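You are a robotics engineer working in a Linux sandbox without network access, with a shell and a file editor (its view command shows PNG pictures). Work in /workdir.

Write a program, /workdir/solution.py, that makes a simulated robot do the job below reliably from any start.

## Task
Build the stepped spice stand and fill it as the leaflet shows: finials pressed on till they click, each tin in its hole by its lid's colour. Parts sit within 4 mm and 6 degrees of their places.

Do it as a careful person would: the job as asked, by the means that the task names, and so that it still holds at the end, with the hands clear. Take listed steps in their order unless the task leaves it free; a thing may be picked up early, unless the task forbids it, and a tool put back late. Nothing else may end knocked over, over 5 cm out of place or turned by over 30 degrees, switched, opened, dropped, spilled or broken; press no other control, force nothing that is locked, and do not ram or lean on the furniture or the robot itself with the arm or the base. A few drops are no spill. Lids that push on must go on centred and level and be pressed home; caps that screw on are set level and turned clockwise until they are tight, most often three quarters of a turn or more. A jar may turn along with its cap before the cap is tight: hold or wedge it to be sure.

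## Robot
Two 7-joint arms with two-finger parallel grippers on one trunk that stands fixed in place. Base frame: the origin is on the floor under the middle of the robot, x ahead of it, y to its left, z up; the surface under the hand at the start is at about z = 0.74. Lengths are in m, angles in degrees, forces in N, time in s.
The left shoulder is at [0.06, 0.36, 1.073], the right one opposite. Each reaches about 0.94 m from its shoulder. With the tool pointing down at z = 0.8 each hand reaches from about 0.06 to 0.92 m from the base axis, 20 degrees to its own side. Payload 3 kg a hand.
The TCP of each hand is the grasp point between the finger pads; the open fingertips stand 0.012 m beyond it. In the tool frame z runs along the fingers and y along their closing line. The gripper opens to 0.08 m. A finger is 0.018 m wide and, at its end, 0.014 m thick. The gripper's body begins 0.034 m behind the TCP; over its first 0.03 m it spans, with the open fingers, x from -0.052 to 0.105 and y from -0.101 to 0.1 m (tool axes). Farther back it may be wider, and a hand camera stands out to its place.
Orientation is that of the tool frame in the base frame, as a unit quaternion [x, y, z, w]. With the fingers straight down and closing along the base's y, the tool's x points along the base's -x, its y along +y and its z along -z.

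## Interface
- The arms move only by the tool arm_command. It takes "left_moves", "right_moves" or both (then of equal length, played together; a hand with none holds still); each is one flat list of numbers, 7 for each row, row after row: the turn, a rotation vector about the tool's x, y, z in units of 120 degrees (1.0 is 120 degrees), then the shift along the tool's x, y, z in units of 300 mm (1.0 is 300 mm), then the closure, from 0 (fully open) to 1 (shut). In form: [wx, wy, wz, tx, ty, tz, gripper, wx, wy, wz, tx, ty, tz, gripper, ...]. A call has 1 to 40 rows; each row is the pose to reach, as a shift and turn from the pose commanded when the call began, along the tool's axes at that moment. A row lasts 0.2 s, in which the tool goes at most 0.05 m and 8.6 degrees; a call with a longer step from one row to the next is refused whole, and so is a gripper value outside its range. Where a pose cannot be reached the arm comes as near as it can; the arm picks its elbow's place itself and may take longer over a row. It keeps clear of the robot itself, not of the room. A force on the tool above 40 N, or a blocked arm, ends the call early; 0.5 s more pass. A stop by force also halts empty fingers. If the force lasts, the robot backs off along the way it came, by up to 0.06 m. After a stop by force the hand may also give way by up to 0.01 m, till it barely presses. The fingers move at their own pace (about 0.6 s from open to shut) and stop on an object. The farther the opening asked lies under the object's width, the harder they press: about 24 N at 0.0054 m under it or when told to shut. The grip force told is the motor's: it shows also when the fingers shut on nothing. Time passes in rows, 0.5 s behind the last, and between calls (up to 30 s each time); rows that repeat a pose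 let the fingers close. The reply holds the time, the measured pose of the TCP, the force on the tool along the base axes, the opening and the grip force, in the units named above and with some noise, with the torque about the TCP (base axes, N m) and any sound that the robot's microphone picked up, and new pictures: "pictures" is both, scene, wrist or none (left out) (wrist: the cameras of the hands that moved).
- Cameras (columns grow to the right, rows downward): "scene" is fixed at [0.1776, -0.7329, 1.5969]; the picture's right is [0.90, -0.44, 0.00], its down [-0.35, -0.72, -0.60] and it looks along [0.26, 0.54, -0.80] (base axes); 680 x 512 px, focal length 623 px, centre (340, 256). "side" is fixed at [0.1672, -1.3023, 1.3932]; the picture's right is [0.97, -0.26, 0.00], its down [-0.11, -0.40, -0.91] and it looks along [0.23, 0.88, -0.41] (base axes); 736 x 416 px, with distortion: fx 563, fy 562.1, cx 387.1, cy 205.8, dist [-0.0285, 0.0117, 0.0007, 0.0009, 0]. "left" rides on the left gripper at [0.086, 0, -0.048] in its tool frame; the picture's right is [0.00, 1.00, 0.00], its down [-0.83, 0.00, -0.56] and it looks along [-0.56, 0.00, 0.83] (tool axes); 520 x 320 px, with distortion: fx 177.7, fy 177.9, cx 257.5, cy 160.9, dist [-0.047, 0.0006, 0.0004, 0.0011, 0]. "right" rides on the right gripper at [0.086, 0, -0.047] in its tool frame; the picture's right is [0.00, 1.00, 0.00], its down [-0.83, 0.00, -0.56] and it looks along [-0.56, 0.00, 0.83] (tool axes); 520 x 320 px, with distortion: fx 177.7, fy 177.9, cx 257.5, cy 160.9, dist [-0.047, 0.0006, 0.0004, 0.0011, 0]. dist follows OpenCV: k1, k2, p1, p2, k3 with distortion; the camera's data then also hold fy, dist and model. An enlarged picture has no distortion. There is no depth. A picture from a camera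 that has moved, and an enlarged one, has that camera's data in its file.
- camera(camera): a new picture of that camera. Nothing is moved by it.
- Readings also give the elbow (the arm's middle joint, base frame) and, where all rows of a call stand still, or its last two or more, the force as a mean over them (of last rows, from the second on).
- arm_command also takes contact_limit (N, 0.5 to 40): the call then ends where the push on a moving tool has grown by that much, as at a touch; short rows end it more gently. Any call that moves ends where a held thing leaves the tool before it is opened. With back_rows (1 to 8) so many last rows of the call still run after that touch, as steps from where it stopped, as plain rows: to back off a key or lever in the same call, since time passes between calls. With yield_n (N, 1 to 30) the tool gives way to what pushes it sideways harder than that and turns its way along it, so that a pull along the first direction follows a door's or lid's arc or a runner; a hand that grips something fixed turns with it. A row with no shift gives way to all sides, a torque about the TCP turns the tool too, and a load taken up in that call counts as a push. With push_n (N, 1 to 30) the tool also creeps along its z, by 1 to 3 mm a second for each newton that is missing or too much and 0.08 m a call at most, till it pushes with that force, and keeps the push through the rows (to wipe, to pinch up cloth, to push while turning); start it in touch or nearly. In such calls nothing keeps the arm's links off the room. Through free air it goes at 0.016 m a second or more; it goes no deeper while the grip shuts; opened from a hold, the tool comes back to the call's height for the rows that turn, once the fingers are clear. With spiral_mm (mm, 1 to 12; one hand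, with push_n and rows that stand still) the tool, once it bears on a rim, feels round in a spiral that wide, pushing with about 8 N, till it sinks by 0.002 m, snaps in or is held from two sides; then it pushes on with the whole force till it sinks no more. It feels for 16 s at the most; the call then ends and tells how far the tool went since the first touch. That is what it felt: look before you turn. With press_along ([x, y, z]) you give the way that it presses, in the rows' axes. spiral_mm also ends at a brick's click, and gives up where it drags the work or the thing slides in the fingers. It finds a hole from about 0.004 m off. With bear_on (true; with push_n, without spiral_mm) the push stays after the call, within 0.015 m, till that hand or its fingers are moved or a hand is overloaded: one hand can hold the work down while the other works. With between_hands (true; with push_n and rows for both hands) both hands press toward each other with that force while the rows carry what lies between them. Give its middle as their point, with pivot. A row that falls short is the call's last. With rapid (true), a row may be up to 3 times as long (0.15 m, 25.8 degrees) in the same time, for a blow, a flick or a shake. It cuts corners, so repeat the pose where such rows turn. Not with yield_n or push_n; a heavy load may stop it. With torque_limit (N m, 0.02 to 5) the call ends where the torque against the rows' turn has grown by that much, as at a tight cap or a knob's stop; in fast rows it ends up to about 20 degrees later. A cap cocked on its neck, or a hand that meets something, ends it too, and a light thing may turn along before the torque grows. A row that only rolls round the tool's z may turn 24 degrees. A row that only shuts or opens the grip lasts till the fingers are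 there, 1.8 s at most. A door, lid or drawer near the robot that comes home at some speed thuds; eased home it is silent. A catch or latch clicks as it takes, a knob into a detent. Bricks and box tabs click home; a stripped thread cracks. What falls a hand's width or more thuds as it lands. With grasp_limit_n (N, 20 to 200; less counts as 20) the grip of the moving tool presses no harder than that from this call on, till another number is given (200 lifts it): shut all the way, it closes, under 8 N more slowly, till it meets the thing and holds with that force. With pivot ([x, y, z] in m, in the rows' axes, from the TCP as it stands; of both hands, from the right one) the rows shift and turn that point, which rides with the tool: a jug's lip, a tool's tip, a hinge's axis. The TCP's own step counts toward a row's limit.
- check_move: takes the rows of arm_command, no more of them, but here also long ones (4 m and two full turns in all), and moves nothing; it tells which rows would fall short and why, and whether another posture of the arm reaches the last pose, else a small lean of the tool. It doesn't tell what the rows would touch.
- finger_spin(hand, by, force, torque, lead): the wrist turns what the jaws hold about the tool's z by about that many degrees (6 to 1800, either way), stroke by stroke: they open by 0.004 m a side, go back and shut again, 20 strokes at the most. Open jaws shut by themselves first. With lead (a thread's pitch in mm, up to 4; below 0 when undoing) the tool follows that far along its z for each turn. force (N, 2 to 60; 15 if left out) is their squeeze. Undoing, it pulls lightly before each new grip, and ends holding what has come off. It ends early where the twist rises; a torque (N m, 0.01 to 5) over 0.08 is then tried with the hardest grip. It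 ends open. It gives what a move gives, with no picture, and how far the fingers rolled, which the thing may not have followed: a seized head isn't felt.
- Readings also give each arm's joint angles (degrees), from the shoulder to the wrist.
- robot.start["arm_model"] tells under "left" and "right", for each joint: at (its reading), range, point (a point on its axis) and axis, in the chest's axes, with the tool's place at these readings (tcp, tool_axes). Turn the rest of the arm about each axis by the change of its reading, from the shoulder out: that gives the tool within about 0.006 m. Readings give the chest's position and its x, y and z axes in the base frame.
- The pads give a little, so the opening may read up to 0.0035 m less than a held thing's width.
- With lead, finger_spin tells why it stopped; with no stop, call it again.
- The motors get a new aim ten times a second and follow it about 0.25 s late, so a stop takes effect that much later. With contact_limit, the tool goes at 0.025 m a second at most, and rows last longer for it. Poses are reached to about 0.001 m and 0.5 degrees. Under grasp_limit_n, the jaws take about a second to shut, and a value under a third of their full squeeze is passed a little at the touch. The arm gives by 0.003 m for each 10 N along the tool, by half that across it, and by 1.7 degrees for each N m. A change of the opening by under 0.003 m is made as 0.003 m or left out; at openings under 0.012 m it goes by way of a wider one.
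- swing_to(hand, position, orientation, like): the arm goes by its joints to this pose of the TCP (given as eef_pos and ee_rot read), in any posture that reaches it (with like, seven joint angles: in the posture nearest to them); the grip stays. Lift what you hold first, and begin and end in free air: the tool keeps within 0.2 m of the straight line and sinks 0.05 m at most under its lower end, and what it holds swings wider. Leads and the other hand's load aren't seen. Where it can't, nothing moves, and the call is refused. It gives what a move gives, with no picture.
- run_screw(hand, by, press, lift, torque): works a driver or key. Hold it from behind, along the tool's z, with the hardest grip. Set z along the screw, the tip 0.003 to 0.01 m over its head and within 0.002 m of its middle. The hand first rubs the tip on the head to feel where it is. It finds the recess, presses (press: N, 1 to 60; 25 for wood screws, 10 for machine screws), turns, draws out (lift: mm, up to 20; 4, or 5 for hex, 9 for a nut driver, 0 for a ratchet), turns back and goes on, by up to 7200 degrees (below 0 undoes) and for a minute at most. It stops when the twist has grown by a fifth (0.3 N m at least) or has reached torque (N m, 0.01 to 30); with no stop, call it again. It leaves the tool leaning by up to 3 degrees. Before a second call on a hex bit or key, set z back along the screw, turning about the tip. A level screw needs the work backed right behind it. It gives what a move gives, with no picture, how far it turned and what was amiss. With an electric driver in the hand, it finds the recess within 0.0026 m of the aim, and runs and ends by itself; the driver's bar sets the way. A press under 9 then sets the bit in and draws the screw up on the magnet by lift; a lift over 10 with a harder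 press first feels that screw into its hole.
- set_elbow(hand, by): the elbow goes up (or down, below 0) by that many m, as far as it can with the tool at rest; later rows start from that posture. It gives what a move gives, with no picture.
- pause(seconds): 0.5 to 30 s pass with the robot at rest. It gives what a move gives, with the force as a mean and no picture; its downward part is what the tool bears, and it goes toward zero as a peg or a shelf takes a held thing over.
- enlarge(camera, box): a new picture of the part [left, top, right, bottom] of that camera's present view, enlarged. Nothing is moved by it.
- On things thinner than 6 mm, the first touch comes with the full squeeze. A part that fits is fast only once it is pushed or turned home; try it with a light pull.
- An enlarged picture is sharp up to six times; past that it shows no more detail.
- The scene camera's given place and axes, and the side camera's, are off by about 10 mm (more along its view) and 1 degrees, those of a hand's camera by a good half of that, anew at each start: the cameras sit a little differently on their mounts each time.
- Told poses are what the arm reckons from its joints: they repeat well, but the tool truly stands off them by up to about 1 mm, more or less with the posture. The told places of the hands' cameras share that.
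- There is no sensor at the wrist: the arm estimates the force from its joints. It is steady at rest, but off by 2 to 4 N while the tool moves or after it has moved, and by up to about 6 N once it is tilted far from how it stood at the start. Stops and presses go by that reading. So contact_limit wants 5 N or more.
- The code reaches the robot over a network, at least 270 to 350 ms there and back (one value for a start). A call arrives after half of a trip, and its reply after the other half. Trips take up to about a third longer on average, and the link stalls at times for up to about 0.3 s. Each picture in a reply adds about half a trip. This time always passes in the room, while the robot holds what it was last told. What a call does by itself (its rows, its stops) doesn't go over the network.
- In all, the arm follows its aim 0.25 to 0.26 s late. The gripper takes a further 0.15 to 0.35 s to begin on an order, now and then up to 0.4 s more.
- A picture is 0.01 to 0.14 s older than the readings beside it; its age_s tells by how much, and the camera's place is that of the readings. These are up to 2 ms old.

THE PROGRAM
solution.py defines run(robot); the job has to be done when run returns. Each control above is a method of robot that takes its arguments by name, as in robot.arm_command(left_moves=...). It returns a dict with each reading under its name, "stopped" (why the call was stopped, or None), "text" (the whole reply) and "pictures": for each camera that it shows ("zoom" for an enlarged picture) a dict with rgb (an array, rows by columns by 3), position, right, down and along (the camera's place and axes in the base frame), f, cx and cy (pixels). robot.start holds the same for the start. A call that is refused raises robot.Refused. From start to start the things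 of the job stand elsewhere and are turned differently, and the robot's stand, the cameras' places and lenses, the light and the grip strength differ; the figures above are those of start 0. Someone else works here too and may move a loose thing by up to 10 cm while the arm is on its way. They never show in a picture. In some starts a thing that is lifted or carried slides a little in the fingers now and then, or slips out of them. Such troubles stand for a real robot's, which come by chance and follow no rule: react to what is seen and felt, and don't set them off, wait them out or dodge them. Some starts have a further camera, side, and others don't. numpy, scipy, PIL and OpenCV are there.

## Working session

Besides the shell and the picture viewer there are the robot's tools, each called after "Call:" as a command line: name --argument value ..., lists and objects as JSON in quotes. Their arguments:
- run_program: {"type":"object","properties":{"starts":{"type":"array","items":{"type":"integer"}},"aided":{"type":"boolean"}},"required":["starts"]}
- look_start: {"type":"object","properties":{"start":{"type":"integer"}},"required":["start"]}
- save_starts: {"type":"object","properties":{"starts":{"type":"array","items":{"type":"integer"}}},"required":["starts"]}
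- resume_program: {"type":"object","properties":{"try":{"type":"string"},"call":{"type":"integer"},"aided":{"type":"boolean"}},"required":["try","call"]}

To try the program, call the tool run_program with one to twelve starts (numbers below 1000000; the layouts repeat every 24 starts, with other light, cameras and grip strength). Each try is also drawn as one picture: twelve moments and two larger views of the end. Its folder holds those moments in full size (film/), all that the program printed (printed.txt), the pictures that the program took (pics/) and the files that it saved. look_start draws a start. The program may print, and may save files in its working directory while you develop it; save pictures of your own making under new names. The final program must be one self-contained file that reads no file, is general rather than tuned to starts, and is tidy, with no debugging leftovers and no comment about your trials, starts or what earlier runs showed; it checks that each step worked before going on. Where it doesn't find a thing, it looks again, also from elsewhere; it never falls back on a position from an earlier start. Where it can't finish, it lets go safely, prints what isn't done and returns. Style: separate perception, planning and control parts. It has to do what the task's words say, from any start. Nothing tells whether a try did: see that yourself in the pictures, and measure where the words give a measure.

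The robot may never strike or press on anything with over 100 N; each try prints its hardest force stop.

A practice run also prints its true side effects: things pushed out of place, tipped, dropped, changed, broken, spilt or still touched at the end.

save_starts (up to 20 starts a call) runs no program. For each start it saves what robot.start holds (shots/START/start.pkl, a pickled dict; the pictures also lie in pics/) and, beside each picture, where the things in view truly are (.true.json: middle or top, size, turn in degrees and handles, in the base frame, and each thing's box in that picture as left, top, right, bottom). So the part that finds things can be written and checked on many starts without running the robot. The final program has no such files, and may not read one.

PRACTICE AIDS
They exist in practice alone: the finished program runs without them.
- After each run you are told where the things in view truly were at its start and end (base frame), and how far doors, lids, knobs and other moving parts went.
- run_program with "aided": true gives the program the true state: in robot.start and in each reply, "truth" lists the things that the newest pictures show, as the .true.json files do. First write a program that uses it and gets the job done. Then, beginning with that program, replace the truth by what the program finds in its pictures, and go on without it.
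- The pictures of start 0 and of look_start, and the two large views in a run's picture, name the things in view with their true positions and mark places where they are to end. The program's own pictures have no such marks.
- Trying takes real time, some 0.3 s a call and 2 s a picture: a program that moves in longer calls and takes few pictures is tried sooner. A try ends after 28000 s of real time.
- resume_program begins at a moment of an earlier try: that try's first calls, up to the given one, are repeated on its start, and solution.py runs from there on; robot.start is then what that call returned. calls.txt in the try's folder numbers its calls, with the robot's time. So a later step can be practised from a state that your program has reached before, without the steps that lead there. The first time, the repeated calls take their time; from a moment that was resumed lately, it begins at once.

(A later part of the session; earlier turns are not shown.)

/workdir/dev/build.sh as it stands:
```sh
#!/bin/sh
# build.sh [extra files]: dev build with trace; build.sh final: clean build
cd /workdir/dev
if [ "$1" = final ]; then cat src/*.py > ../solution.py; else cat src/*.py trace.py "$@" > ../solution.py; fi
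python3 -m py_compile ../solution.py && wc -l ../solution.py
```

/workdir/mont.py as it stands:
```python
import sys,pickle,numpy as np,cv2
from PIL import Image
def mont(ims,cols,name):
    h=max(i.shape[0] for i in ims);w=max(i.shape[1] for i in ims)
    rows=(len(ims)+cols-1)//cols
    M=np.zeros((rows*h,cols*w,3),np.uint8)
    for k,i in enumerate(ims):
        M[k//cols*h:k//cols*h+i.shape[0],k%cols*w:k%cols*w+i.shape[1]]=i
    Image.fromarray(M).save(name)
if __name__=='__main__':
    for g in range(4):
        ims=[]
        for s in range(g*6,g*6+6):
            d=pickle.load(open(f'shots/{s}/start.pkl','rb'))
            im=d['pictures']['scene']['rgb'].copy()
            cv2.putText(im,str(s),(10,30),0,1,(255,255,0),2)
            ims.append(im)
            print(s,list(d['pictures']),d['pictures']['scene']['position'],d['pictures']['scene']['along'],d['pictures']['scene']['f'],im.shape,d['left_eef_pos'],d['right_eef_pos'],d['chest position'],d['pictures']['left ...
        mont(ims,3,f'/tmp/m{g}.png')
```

Call:
run_program --starts '[29,30,37,39,40,41,42,43,44,45,46,47]'

```text
start 29: the program ran to its end; ended at 1018 s after 495 calls; force stops 0; side effects: none; picture: runs/031_start29/film.png
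truly, at the start (base frame, m): rack plinth middle [0.459, -0.086, 0.769], turned -92.0 degrees; stepped side middle [0.442, -0.285, 0.799], turned -92.0 degrees; stepped side middle [0.441, -0.335, 0.799], turned -92.0 degrees; riser block middle [0.537, -0.458, 0.769], turned 158.0 degrees; holed rail middle [0.591, -0.09, 0.756], turned -92.0 degrees; holed rail middle [0.677, -0.093, 0.756], turned -92.0 degrees; basil tin middle [0.616, 0.122, 0.792], turned -107.0 degrees; caraway tin middle [0.471, 0.287, 0.758], turned 53.0 degrees; chilli tin middle [0.554, 0.291, 0.758], turned 179.0 degrees; fennel tin middle [0.684, 0.12, 0.792], turned -107.0 degrees; juniper tin middle [0.39, 0.202, 0.792], turned 132.0 degrees; mace tin middle [0.542, 0.112, 0.792], turned -133.0 degrees; mustard tin middle [0.684, 0.196, 0.792], turned 55.0 degrees; nigella tin middle [0.372, 0.133, 0.792], turned 160.0 degrees; sesame tin middle [0.618, 0.189, 0.792], turned -73.0 degrees; sumac tin middle [0.461, 0.12, 0.792], turned -12.0 degrees
truly, at the end (base frame, m): rack plinth middle [0.459, -0.086, 0.769], turned -92.0 degrees; stepped side middle [0.454, -0.223, 0.807], turned -92.0 degrees; stepped side middle [0.463, 0.051, 0.807], turned -92.0 degrees; riser block middle [0.49, -0.086, 0.789], turned -92.0 degrees; holed rail middle [0.489, -0.087, 0.841], turned 88.0 degrees; holed rail middle [0.428, -0.084, 0.806], turned -92.0 degrees; basil tin middle [0.494, 0.015, 0.847], turned -155.0 degrees; caraway tin middle [0.492, -0.035, 0.847], turned -121.0 degrees; chilli tin middle [0.488, -0.087, 0.847], turned 7.0 degrees; fennel tin middle [0.488, -0.137, 0.847], turned -138.0 degrees; juniper tin middle [0.486, -0.188, 0.847], turned 100.0 degrees; mace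 tin middle [0.432, 0.018, 0.812], turned -90.0 degrees; mustard tin middle [0.43, -0.033, 0.812], turned 68.0 degrees; nigella tin middle [0.427, -0.085, 0.812], turned 32.0 degrees; sesame tin middle [0.427, -0.135, 0.812], turned -147.0 degrees; sumac tin middle [0.425, -0.185, 0.812], turned -73.0 degrees
back rail: the holed rail slipped out of the fingers
back rail: the holed rail slipped out of the fingers
black tin: the black tin slipped out of the fingers
black tin: the fingers met something on their way to the black tin
black tin: the left arm fell short
white tin: the left arm fell short
white tin: the white tin slipped out of the fingers
the stand is built and filled
seated 19 t 1018.1 cpu 123

start 30: the program ran to its end; ended at 784 s after 379 calls; force stops 0; side effects: none; picture: runs/031_start30/film.png
truly, at the start (base frame, m): rack plinth middle [0.354, -0.156, 0.769], turned -91.0 degrees; stepped side middle [0.34, -0.356, 0.799], turned -91.0 degrees; stepped side middle [0.339, -0.406, 0.799], turned -91.0 degrees; riser block middle [0.524, -0.519, 0.769], turned 5.0 degrees; holed rail middle [0.487, -0.158, 0.756], turned -91.0 degrees; holed rail middle [0.573, -0.16, 0.756], turned -91.0 degrees; basil tin middle [0.509, 0.054, 0.792], turned -106.0 degrees; caraway tin middle [0.369, 0.144, 0.792], turned 152.0 degrees; chilli tin middle [0.432, 0.151, 0.792], turned -81.0 degrees; fennel tin middle [0.583, 0.09, 0.792], turned 170.0 degrees; juniper tin middle [0.271, 0.155, 0.792], turned 110.0 degrees; mace tin middle [0.441, 0.056, 0.792], turned -72.0 degrees; mustard tin middle [0.615, 0.207, 0.758], turned 1.0 degrees; nigella tin middle [0.305, 0.058, 0.792], turned -89.0 degrees; sesame tin middle [0.538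, 0.152, 0.792], turned -26.0 degrees; sumac tin middle [0.382, 0.059, 0.792], turned 107.0 degrees
truly, at the end (base frame, m): rack plinth middle [0.355, -0.156, 0.769], turned -91.0 degrees; stepped side middle [0.353, -0.293, 0.807], turned -91.0 degrees; stepped side middle [0.358, -0.018, 0.807], turned -91.0 degrees; riser block middle [0.386, -0.156, 0.789], turned 89.0 degrees; holed rail middle [0.387, -0.157, 0.841], turned 89.0 degrees; holed rail middle [0.325, -0.155, 0.806], turned -91.0 degrees; basil tin middle [0.39, -0.055, 0.847], turned -137.0 degrees; caraway tin middle [0.389, -0.106, 0.847], turned 90.0 degrees; chilli tin middle [0.388, -0.157, 0.847], turned -97.0 degrees; fennel tin middle [0.387, -0.209, 0.847], turned 154.0 degrees; juniper tin middle [0.386, -0.259, 0.847], turned 64.0 degrees; mace tin middle [0.326, -0.053, 0.812], turned 167.0 degrees; mustard tin middle [0.327, -0.103, 0.812], turned 66.0 degrees; nigella tin middle [0.326, -0.154, 0.812], turned -136.0 degrees; sesame tin middle [0.324, -0.205, 0.812], turned 4.0 degrees; sumac tin middle [0.324, -0.256, 0.812], turned 60.0 degrees
riser: the riser block slipped out of the fingers
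yellow tin: the yellow tin isn't where it was
the stand is built and filled
seated 19 t 784.1 cpu 101

start 37: the simulator could not run this start; take another

start 39: the program ran to its end; ended at 743 s after 370 calls; force stops 0; side effects: none; picture: runs/031_start39/film.png
truly, at the start (base frame, m): rack plinth middle [0.488, -0.013, 0.769], turned -89.0 degrees; stepped side middle [0.483, -0.213, 0.799], turned -89.0 degrees; stepped side middle [0.484, -0.263, 0.799], turned -89.0 degrees; riser block middle [0.558, -0.382, 0.769], turned 161.0 degrees; holed rail middle [0.621, -0.01, 0.756], turned -89.0 degrees; holed rail middle [0.707, -0.008, 0.756], turned -89.0 degrees; basil tin middle [0.635, 0.203, 0.792], turned -104.0 degrees; caraway tin middle [0.497, 0.267, 0.792], turned -87.0 degrees; chilli tin middle [0.565, 0.269, 0.792], turned -70.0 degrees; fennel tin middle [0.703, 0.205, 0.792], turned -104.0 degrees; juniper tin middle [0.435, 0.288, 0.792], turned 113.0 degrees; mace tin middle [0.567, 0.202, 0.792], turned -70.0 degrees; mustard tin middle [0.696, 0.285, 0.792], turned 168.0 degrees; nigella tin middle [0.403, 0.224, 0.792], turned 29.0 degrees; sesame tin middle [0.626, 0.376, 0.758], turned 3.0 degrees; sumac tin middle [0.499, 0.2, 0.792], turned -104.0 degrees
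truly, at the end (base frame, m): rack plinth middle [0.489, -0.013, 0.769], turned -89.0 degrees; stepped side middle [0.486, 0.124, 0.807], turned -89.0 degrees; stepped side middle [0.493, -0.15, 0.807], turned -89.0 degrees; riser block middle [0.521, -0.013, 0.789], turned -89.0 degrees; holed rail middle [0.521, -0.012, 0.841], turned 91.0 degrees; holed rail middle [0.459, -0.013, 0.806], turned -89.0 degrees; basil tin middle [0.518, 0.091, 0.847], turned -133.0 degrees; caraway tin middle [0.519, 0.04, 0.847], turned -116.0 degrees; chilli tin middle [0.52, -0.012, 0.847], turned -98.0 degrees; fennel tin middle [0.522, -0.064, 0.847], turned -132.0 degrees; juniper tin middle [0.522, -0.115, 0.847], turned 84.0 degrees; mace tin middle [0.456, 0.089, 0.812], turned -38.0 degrees; mustard tin middle [0.457, 0.038, 0.812], turned 170.0 degrees; nigella tin middle [0.46, -0.013, 0.812], turned -44.0 degrees; sesame tin middle [0.46, -0.064, 0.812], turned -51.0 degrees; sumac tin middle [0.461, -0.114, 0.812], turned -88.0 degrees
right side: the stepped side slipped out of the fingers
the stand is built and filled
seated 19 t 742.6 cpu 97

start 40: the program ran to its end; ended at 737 s after 356 calls; force stops 0; side effects: none; picture: runs/031_start40/film.png
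truly, at the start (base frame, m): rack plinth middle [0.488, -0.144, 0.769], turned -89.0 degrees; stepped side middle [0.481, -0.344, 0.799], turned -89.0 degrees; stepped side middle [0.482, -0.394, 0.799], turned -89.0 degrees; riser block middle [0.534, -0.546, 0.768], turned 141.0 degrees; holed rail middle [0.621, -0.142, 0.756], turned -89.0 degrees; holed rail middle [0.707, -0.14, 0.756], turned -89.0 degrees; basil tin middle [0.635, 0.071, 0.792], turned -104.0 degrees; caraway tin middle [0.458, 0.189, 0.78], turned -91.0 degrees; chilli tin middle [0.531, 0.163, 0.792], turned 1.0 degrees; fennel tin middle [0.725, 0.076, 0.792], turned 172.0 degrees; juniper tin middle [0.43, 0.135, 0.792], turned -87.0 degrees; mace tin middle [0.574, 0.064, 0.792], turned -125.0 degrees; mustard tin middle [0.735, 0.235, 0.758], turned -179.0 degrees; nigella tin middle [0.397, 0.072, 0.792], turned 176.0 degrees; sesame tin middle [0.634, 0.138, 0.792], turned -70.0 degrees; sumac tin middle [0.458, 0.069, 0.792], turned -104.0 degrees
truly, at the end (base frame, m): rack plinth middle [0.489, -0.145, 0.769], turned -89.0 degrees; stepped side middle [0.486, -0.008, 0.807], turned -89.0 degrees; stepped side middle [0.493, -0.282, 0.807], turned -89.0 degrees; riser block middle [0.52, -0.144, 0.789], turned -88.0 degrees; holed rail middle [0.521, -0.145, 0.841], turned 92.0 degrees; holed rail middle [0.46, -0.145, 0.806], turned -89.0 degrees; basil tin middle [0.519, -0.044, 0.847], turned -88.0 degrees; caraway tin middle [0.52, -0.095, 0.847], turned -105.0 degrees; chilli tin middle [0.521, -0.147, 0.847], turned -27.0 degrees; fennel tin middle [0.523, -0.196, 0.847], turned 144.0 degrees; juniper tin middle [0.525, -0.248, 0.847], turned -115.0 degrees; mace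 tin middle [0.457, -0.043, 0.812], turned -78.0 degrees; mustard tin middle [0.458, -0.094, 0.812], turned -2.0 degrees; nigella tin middle [0.461, -0.146, 0.812], turned 102.0 degrees; sesame tin middle [0.461, -0.196, 0.812], turned -53.0 degrees; sumac tin middle [0.463, -0.247, 0.812], turned -148.0 degrees
the stand is built and filled
seated 19 t 737.2 cpu 95

start 41: the program ran to its end; ended at 985 s after 460 calls; force stops 0; side effects: none; picture: runs/031_start41/film.png
truly, at the start (base frame, m): rack plinth middle [0.514, -0.045, 0.769], turned -90.0 degrees; stepped side middle [0.504, -0.245, 0.799], turned -90.0 degrees; stepped side middle [0.504, -0.295, 0.799], turned -90.0 degrees; riser block middle [0.686, -0.415, 0.769], turned 157.0 degrees; holed rail middle [0.647, -0.045, 0.756], turned -90.0 degrees; holed rail middle [0.757, -0.044, 0.756], turned 84.0 degrees; basil tin middle [0.665, 0.168, 0.792], turned -105.0 degrees; caraway tin middle [0.519, 0.268, 0.792], turned 93.0 degrees; chilli tin middle [0.591, 0.256, 0.792], turned -125.0 degrees; fennel tin middle [0.737, 0.207, 0.792], turned -13.0 degrees; juniper tin middle [0.444, 0.255, 0.792], turned -31.0 degrees; mace tin middle [0.597, 0.168, 0.792], turned -71.0 degrees; mustard tin middle [0.762, 0.337, 0.758], turned -180.0 degrees; nigella tin middle [0.461, 0.168, 0.792], turned -88.0 degrees; sesame tin middle [0.705, 0.289, 0.78], turned 165.0 degrees; sumac tin middle [0.529, 0.168, 0.792], turned -105.0 degrees
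truly, at the end (base frame, m): rack plinth middle [0.513, -0.045, 0.769], turned -90.0 degrees; stepped side middle [0.514, -0.183, 0.807], turned -90.0 degrees; stepped side middle [0.514, 0.092, 0.807], turned -90.0 degrees; riser block middle [0.544, -0.045, 0.789], turned -90.0 degrees; holed rail middle [0.483, -0.045, 0.806], turned 90.0 degrees; holed rail middle [0.545, -0.045, 0.841], turned 90.0 degrees; basil tin middle [0.546, 0.057, 0.847], turned -136.0 degrees; caraway tin middle [0.545, 0.006, 0.847], turned 63.0 degrees; chilli tin middle [0.544, -0.045, 0.847], turned -154.0 degrees; fennel tin middle [0.545, -0.097, 0.847], turned -44.0 degrees; juniper tin middle [0.545, -0.146, 0.847], turned -61.0 degrees; mace tin middle [0.482, 0.058, 0.812], turned -56.0 degrees; mustard tin middle [0.482, 0.006, 0.812], turned 58.0 degrees; nigella tin middle [0.483, -0.045, 0.812], turned -148.0 degrees; sesame tin middle [0.483, -0.097, 0.812], turned 179.0 degrees; sumac tin middle [0.482, -0.148, 0.812], turned -77.0 degrees
left side: the stepped side slipped out of the fingers
yellow tin: the yellow tin slipped out of the fingers
yellow tin: the yellow tin slipped out of the fingers
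yellow tin: the fingers met something on their way to the yellow tin
yellow tin: the fingers met something on their way to the yellow tin
the stand is built and filled
seated 19 t 984.6 cpu 140

start 42: the program ran to its end; ended at 767 s after 377 calls; force stops 0; side effects: none; picture: runs/031_start42/film.png
truly, at the start (base frame, m): rack plinth middle [0.388, -0.078, 0.769], turned -90.0 degrees; stepped side middle [0.378, -0.278, 0.799], turned -90.0 degrees; stepped side middle [0.378, -0.328, 0.799], turned -90.0 degrees; riser block middle [0.536, -0.433, 0.769], turned 15.0 degrees; holed rail middle [0.521, -0.077, 0.756], turned -90.0 degrees; holed rail middle [0.607, -0.077, 0.756], turned -90.0 degrees; basil tin middle [0.539, 0.136, 0.792], turned -105.0 degrees; caraway tin middle [0.402, 0.202, 0.792], turned -88.0 degrees; chilli tin middle [0.47, 0.202, 0.792], turned -71.0 degrees; fennel tin middle [0.607, 0.136, 0.792], turned -105.0 degrees; juniper tin middle [0.323, 0.192, 0.792], turned 138.0 degrees; mace tin middle [0.471, 0.135, 0.792], turned -71.0 degrees; mustard tin middle [0.613, 0.309, 0.758], turned -3.0 degrees; nigella tin middle [0.335, 0.135, 0.792], turned -88.0 degrees; sesame tin middle [0.538, 0.203, 0.792], turned -71.0 degrees; sumac tin middle [0.403, 0.135, 0.792], turned -105.0 degrees
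truly, at the end (base frame, m): rack plinth middle [0.389, -0.077, 0.769], turned -90.0 degrees; stepped side middle [0.39, -0.214, 0.807], turned -90.0 degrees; stepped side middle [0.389, 0.06, 0.807], turned -90.0 degrees; riser block middle [0.42, -0.077, 0.789], turned 90.0 degrees; holed rail middle [0.421, -0.077, 0.841], turned 90.0 degrees; holed rail middle [0.359, -0.077, 0.806], turned -90.0 degrees; basil tin middle [0.422, 0.025, 0.847], turned -149.0 degrees; caraway tin middle [0.422, -0.026, 0.847], turned -133.0 degrees; chilli tin middle [0.422, -0.077, 0.847], turned -116.0 degrees; fennel tin middle [0.422, -0.128, 0.847], turned -119.0 degrees; juniper tin middle [0.422, -0.179, 0.847], turned 93.0 degrees; mace tin middle [0.359, 0.025, 0.812], turned -160.0 degrees; mustard tin middle [0.358, -0.025, 0.812], turned 151.0 degrees; nigella tin middle [0.36, -0.076, 0.812], turned -133.0 degrees; sesame tin middle [0.359, -0.127, 0.812], turned -131.0 degrees; sumac tin middle [0.359, -0.178, 0.812], turned -165.0 degrees
back rail: the holed rail slipped out of the fingers
the stand is built and filled
seated 19 t 766.8 cpu 97

start 43: the simulator could not run this start; take another

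start 44: the program ran to its end; ended at 759 s after 383 calls; force stops 0; side effects: none; picture: runs/031_start44/film.png
truly, at the start (base frame, m): rack plinth middle [0.49, -0.01, 0.769], turned -89.0 degrees; stepped side middle [0.482, -0.21, 0.799], turned -89.0 degrees; stepped side middle [0.482, -0.26, 0.799], turned -89.0 degrees; riser block middle [0.576, -0.402, 0.769], turned -40.0 degrees; holed rail middle [0.623, -0.008, 0.756], turned -89.0 degrees; holed rail middle [0.709, -0.008, 0.756], turned -89.0 degrees; basil tin middle [0.639, 0.205, 0.792], turned -104.0 degrees; caraway tin middle [0.486, 0.288, 0.792], turned 89.0 degrees; chilli tin middle [0.543, 0.271, 0.792], turned 82.0 degrees; fennel tin middle [0.707, 0.205, 0.792], turned -104.0 degrees; juniper tin middle [0.416, 0.357, 0.758], turned -1.0 degrees; mace tin middle [0.571, 0.204, 0.792], turned -70.0 degrees; mustard tin middle [0.706, 0.272, 0.792], turned -104.0 degrees; nigella tin middle [0.419, 0.225, 0.792], turned -117.0 degrees; sesame tin middle [0.647, 0.263, 0.792], turned 12.0 degrees; sumac tin middle [0.496, 0.218, 0.792], turned -87.0 degrees
truly, at the end (base frame, m): rack plinth middle [0.49, -0.008, 0.769], turned -89.0 degrees; stepped side middle [0.489, 0.128, 0.807], turned -89.0 degrees; stepped side middle [0.491, -0.146, 0.807], turned -89.0 degrees; riser block middle [0.521, -0.008, 0.789], turned 90.0 degrees; holed rail middle [0.46, -0.009, 0.806], turned 90.0 degrees; holed rail middle [0.522, -0.008, 0.841], turned -90.0 degrees; basil tin middle [0.523, 0.094, 0.847], turned -44.0 degrees; caraway tin middle [0.522, 0.042, 0.847], turned 59.0 degrees; chilli tin middle [0.522, -0.009, 0.847], turned 68.0 degrees; fennel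 tin middle [0.523, -0.061, 0.847], turned -149.0 degrees; juniper tin middle [0.523, -0.111, 0.847], turned -117.0 degrees; mace tin middle [0.459, 0.093, 0.812], turned -40.0 degrees; mustard tin middle [0.46, 0.042, 0.812], turned -104.0 degrees; nigella tin middle [0.461, -0.009, 0.812], turned 169.0 degrees; sesame tin middle [0.461, -0.06, 0.812], turned -62.0 degrees; sumac tin middle [0.461, -0.111, 0.812], turned -57.0 degrees
blue tin: the blue tin slipped out of the fingers
white tin: the white tin slipped out of the fingers
the stand is built and filled
seated 19 t 759.2 cpu 98

start 45: the simulator could not run this start; take another

start 46: the program ran to its end; ended at 779 s after 396 calls; force stops 0; side effects: none; picture: runs/031_start46/film.png
truly, at the start (base frame, m): rack plinth middle [0.364, -0.095, 0.769], turned -90.0 degrees; stepped side middle [0.354, -0.295, 0.799], turned -90.0 degrees; stepped side middle [0.354, -0.345, 0.799], turned -90.0 degrees; riser block middle [0.493, -0.495, 0.768], turned 158.0 degrees; holed rail middle [0.497, -0.095, 0.756], turned -90.0 degrees; holed rail middle [0.583, -0.095, 0.756], turned -90.0 degrees; basil tin middle [0.515, 0.118, 0.792], turned -105.0 degrees; caraway tin middle [0.379, 0.185, 0.792], turned -88.0 degrees; chilli tin middle [0.457, 0.211, 0.792], turned -92.0 degrees; fennel tin middle [0.596, 0.134, 0.792], turned -38.0 degrees; juniper tin middle [0.32, 0.217, 0.792], turned 120.0 degrees; mace tin middle [0.447, 0.118, 0.792], turned -71.0 degrees; mustard tin middle [0.585, 0.213, 0.792], turned 73.0 degrees; nigella tin middle [0.281, 0.109, 0.792], turned -72.0 degrees; sesame tin middle [0.523, 0.24, 0.78], turned -125.0 degrees; sumac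 tin middle [0.379, 0.118, 0.792], turned -105.0 degrees
truly, at the end (base frame, m): rack plinth middle [0.364, -0.094, 0.769], turned -90.0 degrees; stepped side middle [0.364, -0.232, 0.807], turned -90.0 degrees; stepped side middle [0.364, 0.042, 0.807], turned -90.0 degrees; riser block middle [0.395, -0.094, 0.789], turned -90.0 degrees; holed rail middle [0.395, -0.096, 0.841], turned 90.0 degrees; holed rail middle [0.334, -0.095, 0.806], turned -90.0 degrees; basil tin middle [0.396, 0.006, 0.847], turned -150.0 degrees; caraway tin middle [0.396, -0.046, 0.847], turned -103.0 degrees; chilli tin middle [0.394, -0.097, 0.847], turned -107.0 degrees; fennel tin middle [0.394, -0.147, 0.847], turned -52.0 degrees; juniper tin middle [0.394, -0.198, 0.847], turned 61.0 degrees; mace tin middle [0.333, 0.007, 0.812], turned -157.0 degrees; mustard tin middle [0.334, -0.045, 0.812], turned 88.0 degrees; nigella tin middle [0.335, -0.095, 0.812], turned -117.0 degrees; sesame tin middle [0.335, -0.146, 0.812], turned 160.0 degrees; sumac tin middle [0.335, -0.197, 0.812], turned -150.0 degrees
riser: the riser block isn't where it was
front rail: the holed rail slipped out of the fingers
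black tin: not seen in its hole
black tin: no way to take the black tin
black tin: no way to take the black tin
the stand is built and filled
seated 19 t 778.9 cpu 118

start 47: the simulator could not run this start; take another
```

```bash
cd /workdir; grep -h CHECK runs/031*/trace.txt | cut -c1-200; W=250 dev/tr 46 | sed -n '/CHECK/,$p'; grep -h SHUN runs/031*/trace.txt | cut -c1-200;  grep -h " check " runs/031*/trace.txt | cut -c1-250
```

```text
1011.3 c494 CHECK [0.76 0.7  0.83 0.79 0.86 0.73 0.7  0.63 0.64 0.83] [0.6 1.  2.2 1.  0.8 0.9 0.2 0.7 1.1 2.4]
 777.4 c378 CHECK [0.72 0.65 0.8  0.73 0.8  0.73 0.67 0.62 0.62 0.73] [1.5 1.9 1.6 1.9 1.3 1.2 2.5 2.9 1.5 2.1]
 732.2 c369 CHECK [0.81 0.79 0.85 0.81 0.9  0.73 0.68 0.78 0.69 0.84] [2.3 2.1 1.9 0.9 0.4 0.3 1.3 1.9 1.8 1.6]
 727.0 c355 CHECK [0.79 0.73 0.75 0.71 0.83 0.77 0.63 0.66 0.67 0.75] [1.1 1.9 1.9 0.8 1.6 0.8 1.1 1.9 1.2 2. ]
 969.9 c459 CHECK [0.74 0.66 0.75 0.73 0.8  0.72 0.67 0.59 0.63 0.75] [0.8 0.5 0.7 0.7 1.8 1.  0.9 1.3 1.4 0.7]
 755.6 c376 CHECK [0.82 0.78 0.89 0.81 0.88 0.74 0.68 0.7  0.66 0.83] [1.4 1.2 1.9 0.9 1.4 1.2 2.2 2.5 2.  1.3]
 753.0 c382 CHECK [0.82 0.73 0.83 0.79 0.85 0.74 0.71 0.63 0.67 0.81] [0.9 0.8 0.3 1.  1.  0.9 1.3 2.6 1.8 0.9]
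 686.9 c365 CHECK [0.81 0.69 0.86 0.78 0.86 0.82 0.65 0.67 0.83] [1.3 1.8 0.7 0.7 0.4 0.9 1.1 1.  1.8]
 772.3 c395 CHECK [0.82 0.66 0.86 0.77 0.86 0.8  0.64 0.73 0.67 0.82] [1.6 2.3 0.7 0.7 0.5 0.8 1.4 2.5 0.8 2.1]
 686.9 c365 CHECK [0.81 0.69 0.86 0.78 0.86 0.82 0.65 0.67 0.83] [1.3 1.8 0.7 0.7 0.4 0.9 1.1 1. 1.8]
 697.6 c371 INSPECT [0.36 -0.1] gone [] new [] missing {'tin': 1} #122
 719.5 c377 INSPECT [0.33 -0.08] gone [] new [('black tin', [335.0, -94.0, 811.0], 2)] missing {} #125
 719.5 c377 TROUBLE bring no way to take the black tin
 740.4 c383 INSPECT [0.34 -0.09] gone [] new [] missing {} #129
 740.4 c383 TROUBLE bring no way to take the black tin
 762.3 c389 INSPECT [0.34 -0.09] gone [] new [] missing {} #133
 772.3 c395 INSPECT [0.36 -0.1] gone [] new [] missing {} #136
 772.3 c395 CHECK [0.82 0.66 0.86 0.77 0.86 0.8 0.64 0.73 0.67 0.82] [1.6 2.3 0.7 0.7 0.5 0.8 1.4 2.5 0.8 2.1]
 778.9 c396 END 19
```

```bash
cd /workdir; W=330 dev/tr 29 "TAKE black" 75 | grep -v -E "sight|INSERTED" | sed -E 's/F \[[^]]*\] w [0-9.]+ [0-9.]+//; s/left hand out of reach, approached as far as the arm can//' | sed -n '5,60p'
```

```text
 692.1 c352 TOOK black tin moved [-0.07 -0.58 -0.89 -0.12 -0.01 -0.01] cr 0.78 [0. -0.03 4.44] #111
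 694.7 c353 arm l 14 [-216.6 56.5 -84.9] -> [388.2 69.3 954.]  q [101, -16, -61, 147, -21, 43, -47] heard: thud stopped in row 7 (left hand): the held thing left the tool
 694.7 c353 TROUBLE insert the black tin slipped out of the fingers
 699.0 c354 arm l 16 [-94.7 -9.4 -107.4] -> [355.2 -21.2 1060.5]  q [94, -5, -46, 123, 10, 73, 45]
 702.2 c356 arm l 5 [-114.7 90.1 -37.] -> [476.2 69.3 1060.7]  q [89, 6, -60, 114, 14, 79, 25]
 705.3 c358 arm l 5 [114.7 89.9 37.1] -> [355.4 159.2 1060.5]  q [79, -34, -45, 142, -11, 77, 46]
 705.3 c359 INSPECT [0.39 0.07] gone ['purple tin'] new [('purple tin', [465.0, 128.0, 792.0], 0), ('black tin', [416.0, 115.0, 769.0], 90)] missing {} #113
 705.3 c361 TAKE black tin left 6.3 [-6.5 0. 12.] at [416.07 114.95 769.44] lean 90 -30 -92
 725.8 c362 arm l 7 [-109.6 -30.1 219.7] -> [391.6 129.3 818.2]  q [90, 15, -48, 153, 35, 20, -20]
 729.5 c364 arm l 9 [-1.1 0.2 42.2] {'contact_limit': 10} -> [392.4 128.6 776.1]  q [78, 23, -33, 150, 49, 16, -31]
 731.3 c365 arm l 2 [0. 0. 0.] -> [392.3 128.7 776.]  q [78, 23, -33, 150, 49, 16, -31]
 731.3 c365 TOOK black tin moved [0.48 -0.39 0.56 -0.24 -0.11 -0.01] cr 0.85 [0.14 -0.18 4.] #116
 736.5 c366 arm l 18 [-252.2 139. -21.2] -> [680.6 125. 796.7]  q [51, 49, -34, 98, 37, 45, -92]
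 740.0 c367 arm l 13 [-0.2 -0.1 30.] {'contact_limit': 7} -> [680.7 125. 775.3]  q [49, 51, -32, 97, 38, 43, -93] stopped in row 12 (left hand): LIM
 741.6 c368 arm l 2 [0. 0. 0.] -> [680.6 124.9 775.3]  q [50, 51, -32, 97, 37, 43, -93]
 743.6 c369 arm l 5 [-0.3 0. -47.2] -> [680. 124.3 822.4]  q [51, 46, -34, 99, 34, 46, -91]
 743.6 c370 SETDOWN
 743.6 c372 TAKE black tin left 4.5 [0. 0. 65.] at [679.24 96.07 768.97] lean 90 -92 -62
 755.9 c373 arm l 8 [-53.3 -0. 5.1] -> [678.4 71. 817.8]  q [63, 71, -48, 67, 7, 79, -63]
 760.1 c375 arm l 11 [-33.2 -0.1 35.1] {'contact_limit': 10} -> [682.7 68.9 780.8]  q [61, 76, -47, 63, 9, 78, -61] the left forearm leant on something, up to 43 N hardest press of base, trunk or arm so far: 43 N stops so far: 1 stopped in row 11 (left hand): the arm was blocked (forearm on somethin
 760.1 c375 TROUBLE take the fingers met something on their way to the black tin
 765.1 c376 arm l 19 [154.1 -40.6 -241.6] -> [638.4 11.1 1060.8]  q [59, 48, -54, 63, 41, 103, 13] hardest press of base, trunk or arm so far: 43 N stops so far: 1
 767.7 c378 arm l 4 [-41.6 116.3 -13.7] -> [681.5 127.5 1061.3]  q [52, 47, -56, 66, 38, 103, 2] hardest press of base, trunk or arm so far: 43 N stops so far: 1
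 770.0 c380 arm l 3 [33.5 58.5 11.3] -> [645.8 185.7 1060.2]  q [62, 39, -64, 84, 34, 96, -4] hardest press of base, trunk or arm so far: 43 N stops so far: 1
 770.0 c381 INSPECT [0.68 0.1] gone [] new [] missing {} #118
 770.0 c383 TAKE black tin left 5.3 [0. 0. 65.] at [679.36 97.2 769.17] lean 90 -92 -77
 779.9 c384 arm l 17 [-105.9 -113.7 221.3] -> [678.5 72.2 817.]  q [63, 70, -47, 67, 6, 78, -63] hardest press of base, trunk or arm so far: 43 N stops so far: 1
 783.8 c386 arm l 11 [-34.1 -0. 34.2] {'contact_limit': 10} -> [682.3 70.7 777.9]  q [60, 74, -45, 64, 7, 77, -60] the left forearm leant on something, up to 31 N hardest press of base, trunk or arm so far: 43 N stops so far: 1
 785.7 c387 arm l 2 [0. 0. 0.] -> [681.8 71. 777.1]  q [60, 75, -45, 64, 6, 77, -60] the left forearm leant on something, up to 31 N hardest press of base, trunk or arm so far: 43 N stops so far: 1
 785.7 c387 TOOK black tin moved [-0.17 -0.16 -0.02 0.01 0. -0.] cr 0.85 [0.02 -0.1 3.79] #121
 790.8 c388 arm l 20 [72.8 -3.2 -11.8] -> [677.4 115.6 829.1]  q [27, 38, -12, 107, 83, 44, -126] the left forearm leant on something, up to 17 N hardest press of base, trunk or arm so far: 43 N stops so far: 1
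 792.1 c389 arm l 1 [-20.9 -0.2 -21.6] -> [676.9 115.5 858.4]  q [28, 34, -13, 109, 80, 44, -123] hardest press of base, trunk or arm so far: 43 N stops so far: 1
 793.3 c390 arm l 1 [-20.4 -0.7 -21.1] -> [676.4 114.8 888.1]  q [30, 31, -16, 110, 78, 46, -120] hardest press of base, trunk or arm so far: 43 N stops so far: 1
 794.7 c391 arm l 1 [-21. -0.8 -21.] -> [675.3 114.5 918.1]  q [31, 27, -16, 111, 75, 46, -116] hardest press of base, trunk or arm so far: 43 N stops so far: 1
 795.9 c392 arm l 1 [-20.8 -1.3 -21.6] -> [674.3 114.1 948.1]  q [31, 24, -17, 112, 72, 47, -113] hardest press of base, trunk or arm so far: 43 N stops so far: 1
 797.1 c393 arm l 1 [-21. -1.2 -21.5] -> [673.4 113.8 977.5]  q [32, 21, -17, 112, 68, 48, -110] hardest press of base, trunk or arm so far: 43 N stops so far: 1
 801.0 c394 swi l 1 [0 0 0] {'hand': 'left', 'position': [0.45, 0.3, 1.14], 'like': [5.4, -2.0, 4.3, 128.8, 0.2, 53.2, 9.6], 'orientation': [0.0, 1.0, 0.0, 6.123233995736766e-17]} -> [449.8 300.9 1140.2]  q [4, -30, 4, 138, 2, 72, 7] hardest press of base, trunk or arm so far: 43 N stops so far: 
 801.0 c394 UNTANGLED [449.8 300.9 1140.2 -0. -179.89 -0.18]
 801.0 c394 TROUBLE set_down the left arm fell short
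 805.2 c395 arm l 15 [23.8 -99.5 303.] -> [426.4 200.4 837.3]  q [78, 10, -59, 158, 119, 41, -152] hardest press of base, trunk or arm so far: 43 N stops so far: 1
 808.1 c396 arm l 13 [22.8 -0.1 20.1] {'contact_limit': 7} -> [425.4 201. 820.3]  q [76, 16, -56, 157, 122, 46, -153] hardest press of base, trunk or arm so far: 43 N stops so far: 1 stopped in row 9 (left hand): LIM
 810.0 c397 arm l 2 [0. 0. 0.] -> [425.5 201. 820.3]  q [76, 16, -56, 157, 122, 46, -153] hardest press of base, trunk or arm so far: 43 N stops so far: 1
 812.1 c398 arm l 5 [-35.4 0. -35.4] -> [425.5 201.4 870.5]  q [78, -3, -59, 158, 113, 29, -150] hardest press of base, trunk or arm so far: 43 N stops so far: 1
 812.1 c399 SETDOWN
 816.6 c400 arm l 14 [-313. 106. 43.] -> [637.5 30.4 1061.2]  q [58, 42, -48, 68, 35, 99, 13] hardest press of base, trunk or arm so far: 43 N stops so far: 1
 819.3 c402 arm l 4 [-51.5 110.7 -16.] -> [691. 141. 1061.]  q [47, 46, -50, 64, 34, 102, 3] hardest press of base, trunk or arm so far: 43 N stops so far: 1
 821.7 c404 arm l 3 [41.9 63.8 13.8] -> [647.5 204.5 1060.5]  q [55, 33, -55, 86, 27, 93, -2] hardest press of base, trunk or arm so far: 43 N stops so far: 1
 821.7 c405 INSPECT [0.68 0.11] gone [] new [] missing {} #123
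 828.9 c406 arm l 12 [279.2 355.3 70.4] -> [360.3 560.1 1080.4]  q [30, -59, -52, 146, -43, 82, 4] hardest press of base, trunk or arm so far: 43 N stops so far: 1
 828.9 c408 TAKE black tin right 6.1 [0. 0. 77.] at [424.69 193.73 791.61] lean 0 103 43
 834.8 c409 arm r 19 [-64.9 753.9 218.1] -> [420.8 194.3 861.9]  q [32, 38, 28, 100, -24, 47, -32] hardest press of base, trunk or arm so far: 43 N stops so far: 1
 838.1 c411 arm r 8 [-0.6 -3.5 33.5] {'contact_limit': 10} -> [425.2 195.5 829.2]  q [33, 42, 26, 99, -25, 45, -31] hardest press of base, trunk or arm so far: 43 N stops so far: 1
 840.4 c412 arm r 2 [0. 0. 0.] -> [425.3 195.4 828.9]  q [33, 42, 26, 99, -25, 44, -31] hardest press of base, trunk or arm so far: 43 N stops so far: 1
 840.4 c412 TOOK black tin moved [0.79 1.42 -0.21 0.08 0.18 -0.16] cr 0.8 [0.05 -0.08 4.16] #126
 844.5 c413 arm r 15 [272.7 61.1 -83.5] -> [428.1 -84. 912.8]  q [12, 1, 25, 145, 0, 35, -6] hardest press of base, trunk or arm so far: 43 N stops so far: 1
 847.3 c415 arm r 3 [-1.2 -0.5 19.3] -> [429. -83.6 893.3]  q [12, 4, 25, 145, -2, 32, -4] hardest press of base, trunk or arm so far: 43 N stops so far: 1
```

```bash
cd /workdir; grep -h -c "leant\|blocked" runs/0[123]*/trace.txt | sort | uniq -c; grep -l "leant\|blocked" runs/0[123]*/trace.txt; grep -h "leant\|blocked" runs/0[123]*/trace.txt | sed -E 's/  +/ /g' | cut -c1-420 | grep -v "c3[78][5-9]" | head; grep " c375 " runs/031_start29/trace.txt | cut -c200-; cd dev; cat > /tmp/x1.py <<'E'

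def run(robot):
    for c in ('scene','side'):
        try: robot.camera(camera=c)
        except Exception as e: print(e)
    d=robot.pause(seconds=.5);print(d['left_elbow'],d['left_eef_pos'])
E
./build.sh /tmp/x1.py
```

```text
     82 0
      1 4
      1 7
runs/031_start29/trace.txt
runs/031_start41/trace.txt
 761.1 c363 arm l 10 [-31.5 -0.1 30.8] {'contact_limit': 10} -> [708.6 73.9 806.9] F [-1.6, 0.0, -0.4] w 0.0487 0.0 q [41, 60, -10, 68, -37, 73, -31] the left forearm leant on something, up to 56 N hardest press of base, trunk or arm so far: 55 N stops so far: 1 stopped in row 8 (left hand): the arm was blocked (forearm on something outside)
 765.8 c364 arm l 18 [ 153.4 6.6 -216.9] -> [ 643.4 31. 1059.5] F [-0.5, 0.4, 0.5] w 0.0487 0.0 q [30, 35, -5, 67, 11, 94, 25] the left forearm leant on something, up to 7 N hardest press of base, trunk or arm so far: 55 N stops so far: 1
 788.2 c374 arm l 10 [-31.6 0.2 31.4] {'contact_limit': 10} -> [710. 73.5 806. ] F [0.6, 0.8, -1.1] w 0.0487 0.0 q [40, 60, -9, 68, -38, 74, -31] the left forearm leant on something, up to 45 N hardest press of base, trunk or arm so far: 55 N stops so far: 2 stopped in row 8 (left hand): the arm was blocked (forearm on something outside)
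 hardest press of base, trunk or arm so far: 43 N stops so far: 1 stopped in row 11 (left hand): the arm was blocked (forearm on something outside)

1923 ../solution.py
```

Call:
resume_program --try "031_start29" --call 387

```text
start 29: the program ran to its end; ended at 788 s after 3 calls; force stops 0; side effects: sr nigella is still touched; sr chilli is still touched; picture: runs/032_start29/film.png
truly, at the start (base frame, m): rack plinth middle [0.459, -0.086, 0.769], turned -92.0 degrees; stepped side middle [0.442, -0.285, 0.799], turned -92.0 degrees; stepped side middle [0.441, -0.335, 0.799], turned -92.0 degrees; riser block middle [0.537, -0.458, 0.769], turned 158.0 degrees; holed rail middle [0.591, -0.09, 0.756], turned -92.0 degrees; holed rail middle [0.677, -0.093, 0.756], turned -92.0 degrees; basil tin middle [0.616, 0.122, 0.792], turned -107.0 degrees; caraway tin middle [0.471, 0.287, 0.758], turned 53.0 degrees; chilli tin middle [0.554, 0.291, 0.758], turned 179.0 degrees; fennel tin middle [0.684, 0.12, 0.792], turned -107.0 degrees; juniper tin middle [0.39, 0.202, 0.792], turned 132.0 degrees; mace tin middle [0.542, 0.112, 0.792], turned -133.0 degrees; mustard tin middle [0.684, 0.196, 0.792], turned 55.0 degrees; nigella tin middle [0.372, 0.133, 0.792], turned 160.0 degrees; sesame tin middle [0.618, 0.189, 0.792], turned -73.0 degrees; sumac tin middle [0.461, 0.12, 0.792], turned -12.0 degrees
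truly, at the end (base frame, m): rack plinth middle [0.459, -0.086, 0.769], turned -92.0 degrees; stepped side middle [0.453, -0.223, 0.807], turned -92.0 degrees; stepped side middle [0.463, 0.051, 0.807], turned -92.0 degrees; riser block middle [0.49, -0.086, 0.789], turned -92.0 degrees; holed rail middle [0.489, -0.087, 0.841], turned 88.0 degrees; holed rail middle [0.428, -0.085, 0.806], turned -92.0 degrees; basil tin middle [0.494, 0.015, 0.847], turned -155.0 degrees; caraway tin middle [0.492, -0.035, 0.847], turned -121.0 degrees; chilli tin middle [0.487, -0.088, 0.847], turned 7.0 degrees; fennel tin middle [0.488, -0.137, 0.847], turned -138.0 degrees; juniper tin middle [0.486, -0.188, 0.847], turned 100.0 degrees; mace tin middle [0.432, 0.018, 0.812], turned -90.0 degrees; mustard tin middle [0.43, -0.033, 0.812], turned 68.0 degrees; nigella tin middle [0.681, 0.099, 0.77], turned 1.0 degrees; sesame tin middle [0.618, 0.189, 0.792], turned -73.0 degrees; sumac tin middle [0.466, 0.128, 0.792], turned -11.0 degrees
[0.268, 0.1099, 1.1] [0.6814, 0.0709, 0.7769]
```

```bash
cd /workdir; ls runs/032_start29/pics; python3 - <<'E'
from mont import mont
import cv2,glob
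ims=[cv2.cvtColor(cv2.imread(f),4) for f in sorted(glob.glob('runs/032_start29/pics/*.png'))[-2:]]
mont([cv2.resize(i,None,fx=1.15,fy=1.15) for i in ims],2,'/tmp/a.png')
E
```

```text
441_scene.json
441_scene.png
442_side.json
442_side.png
```

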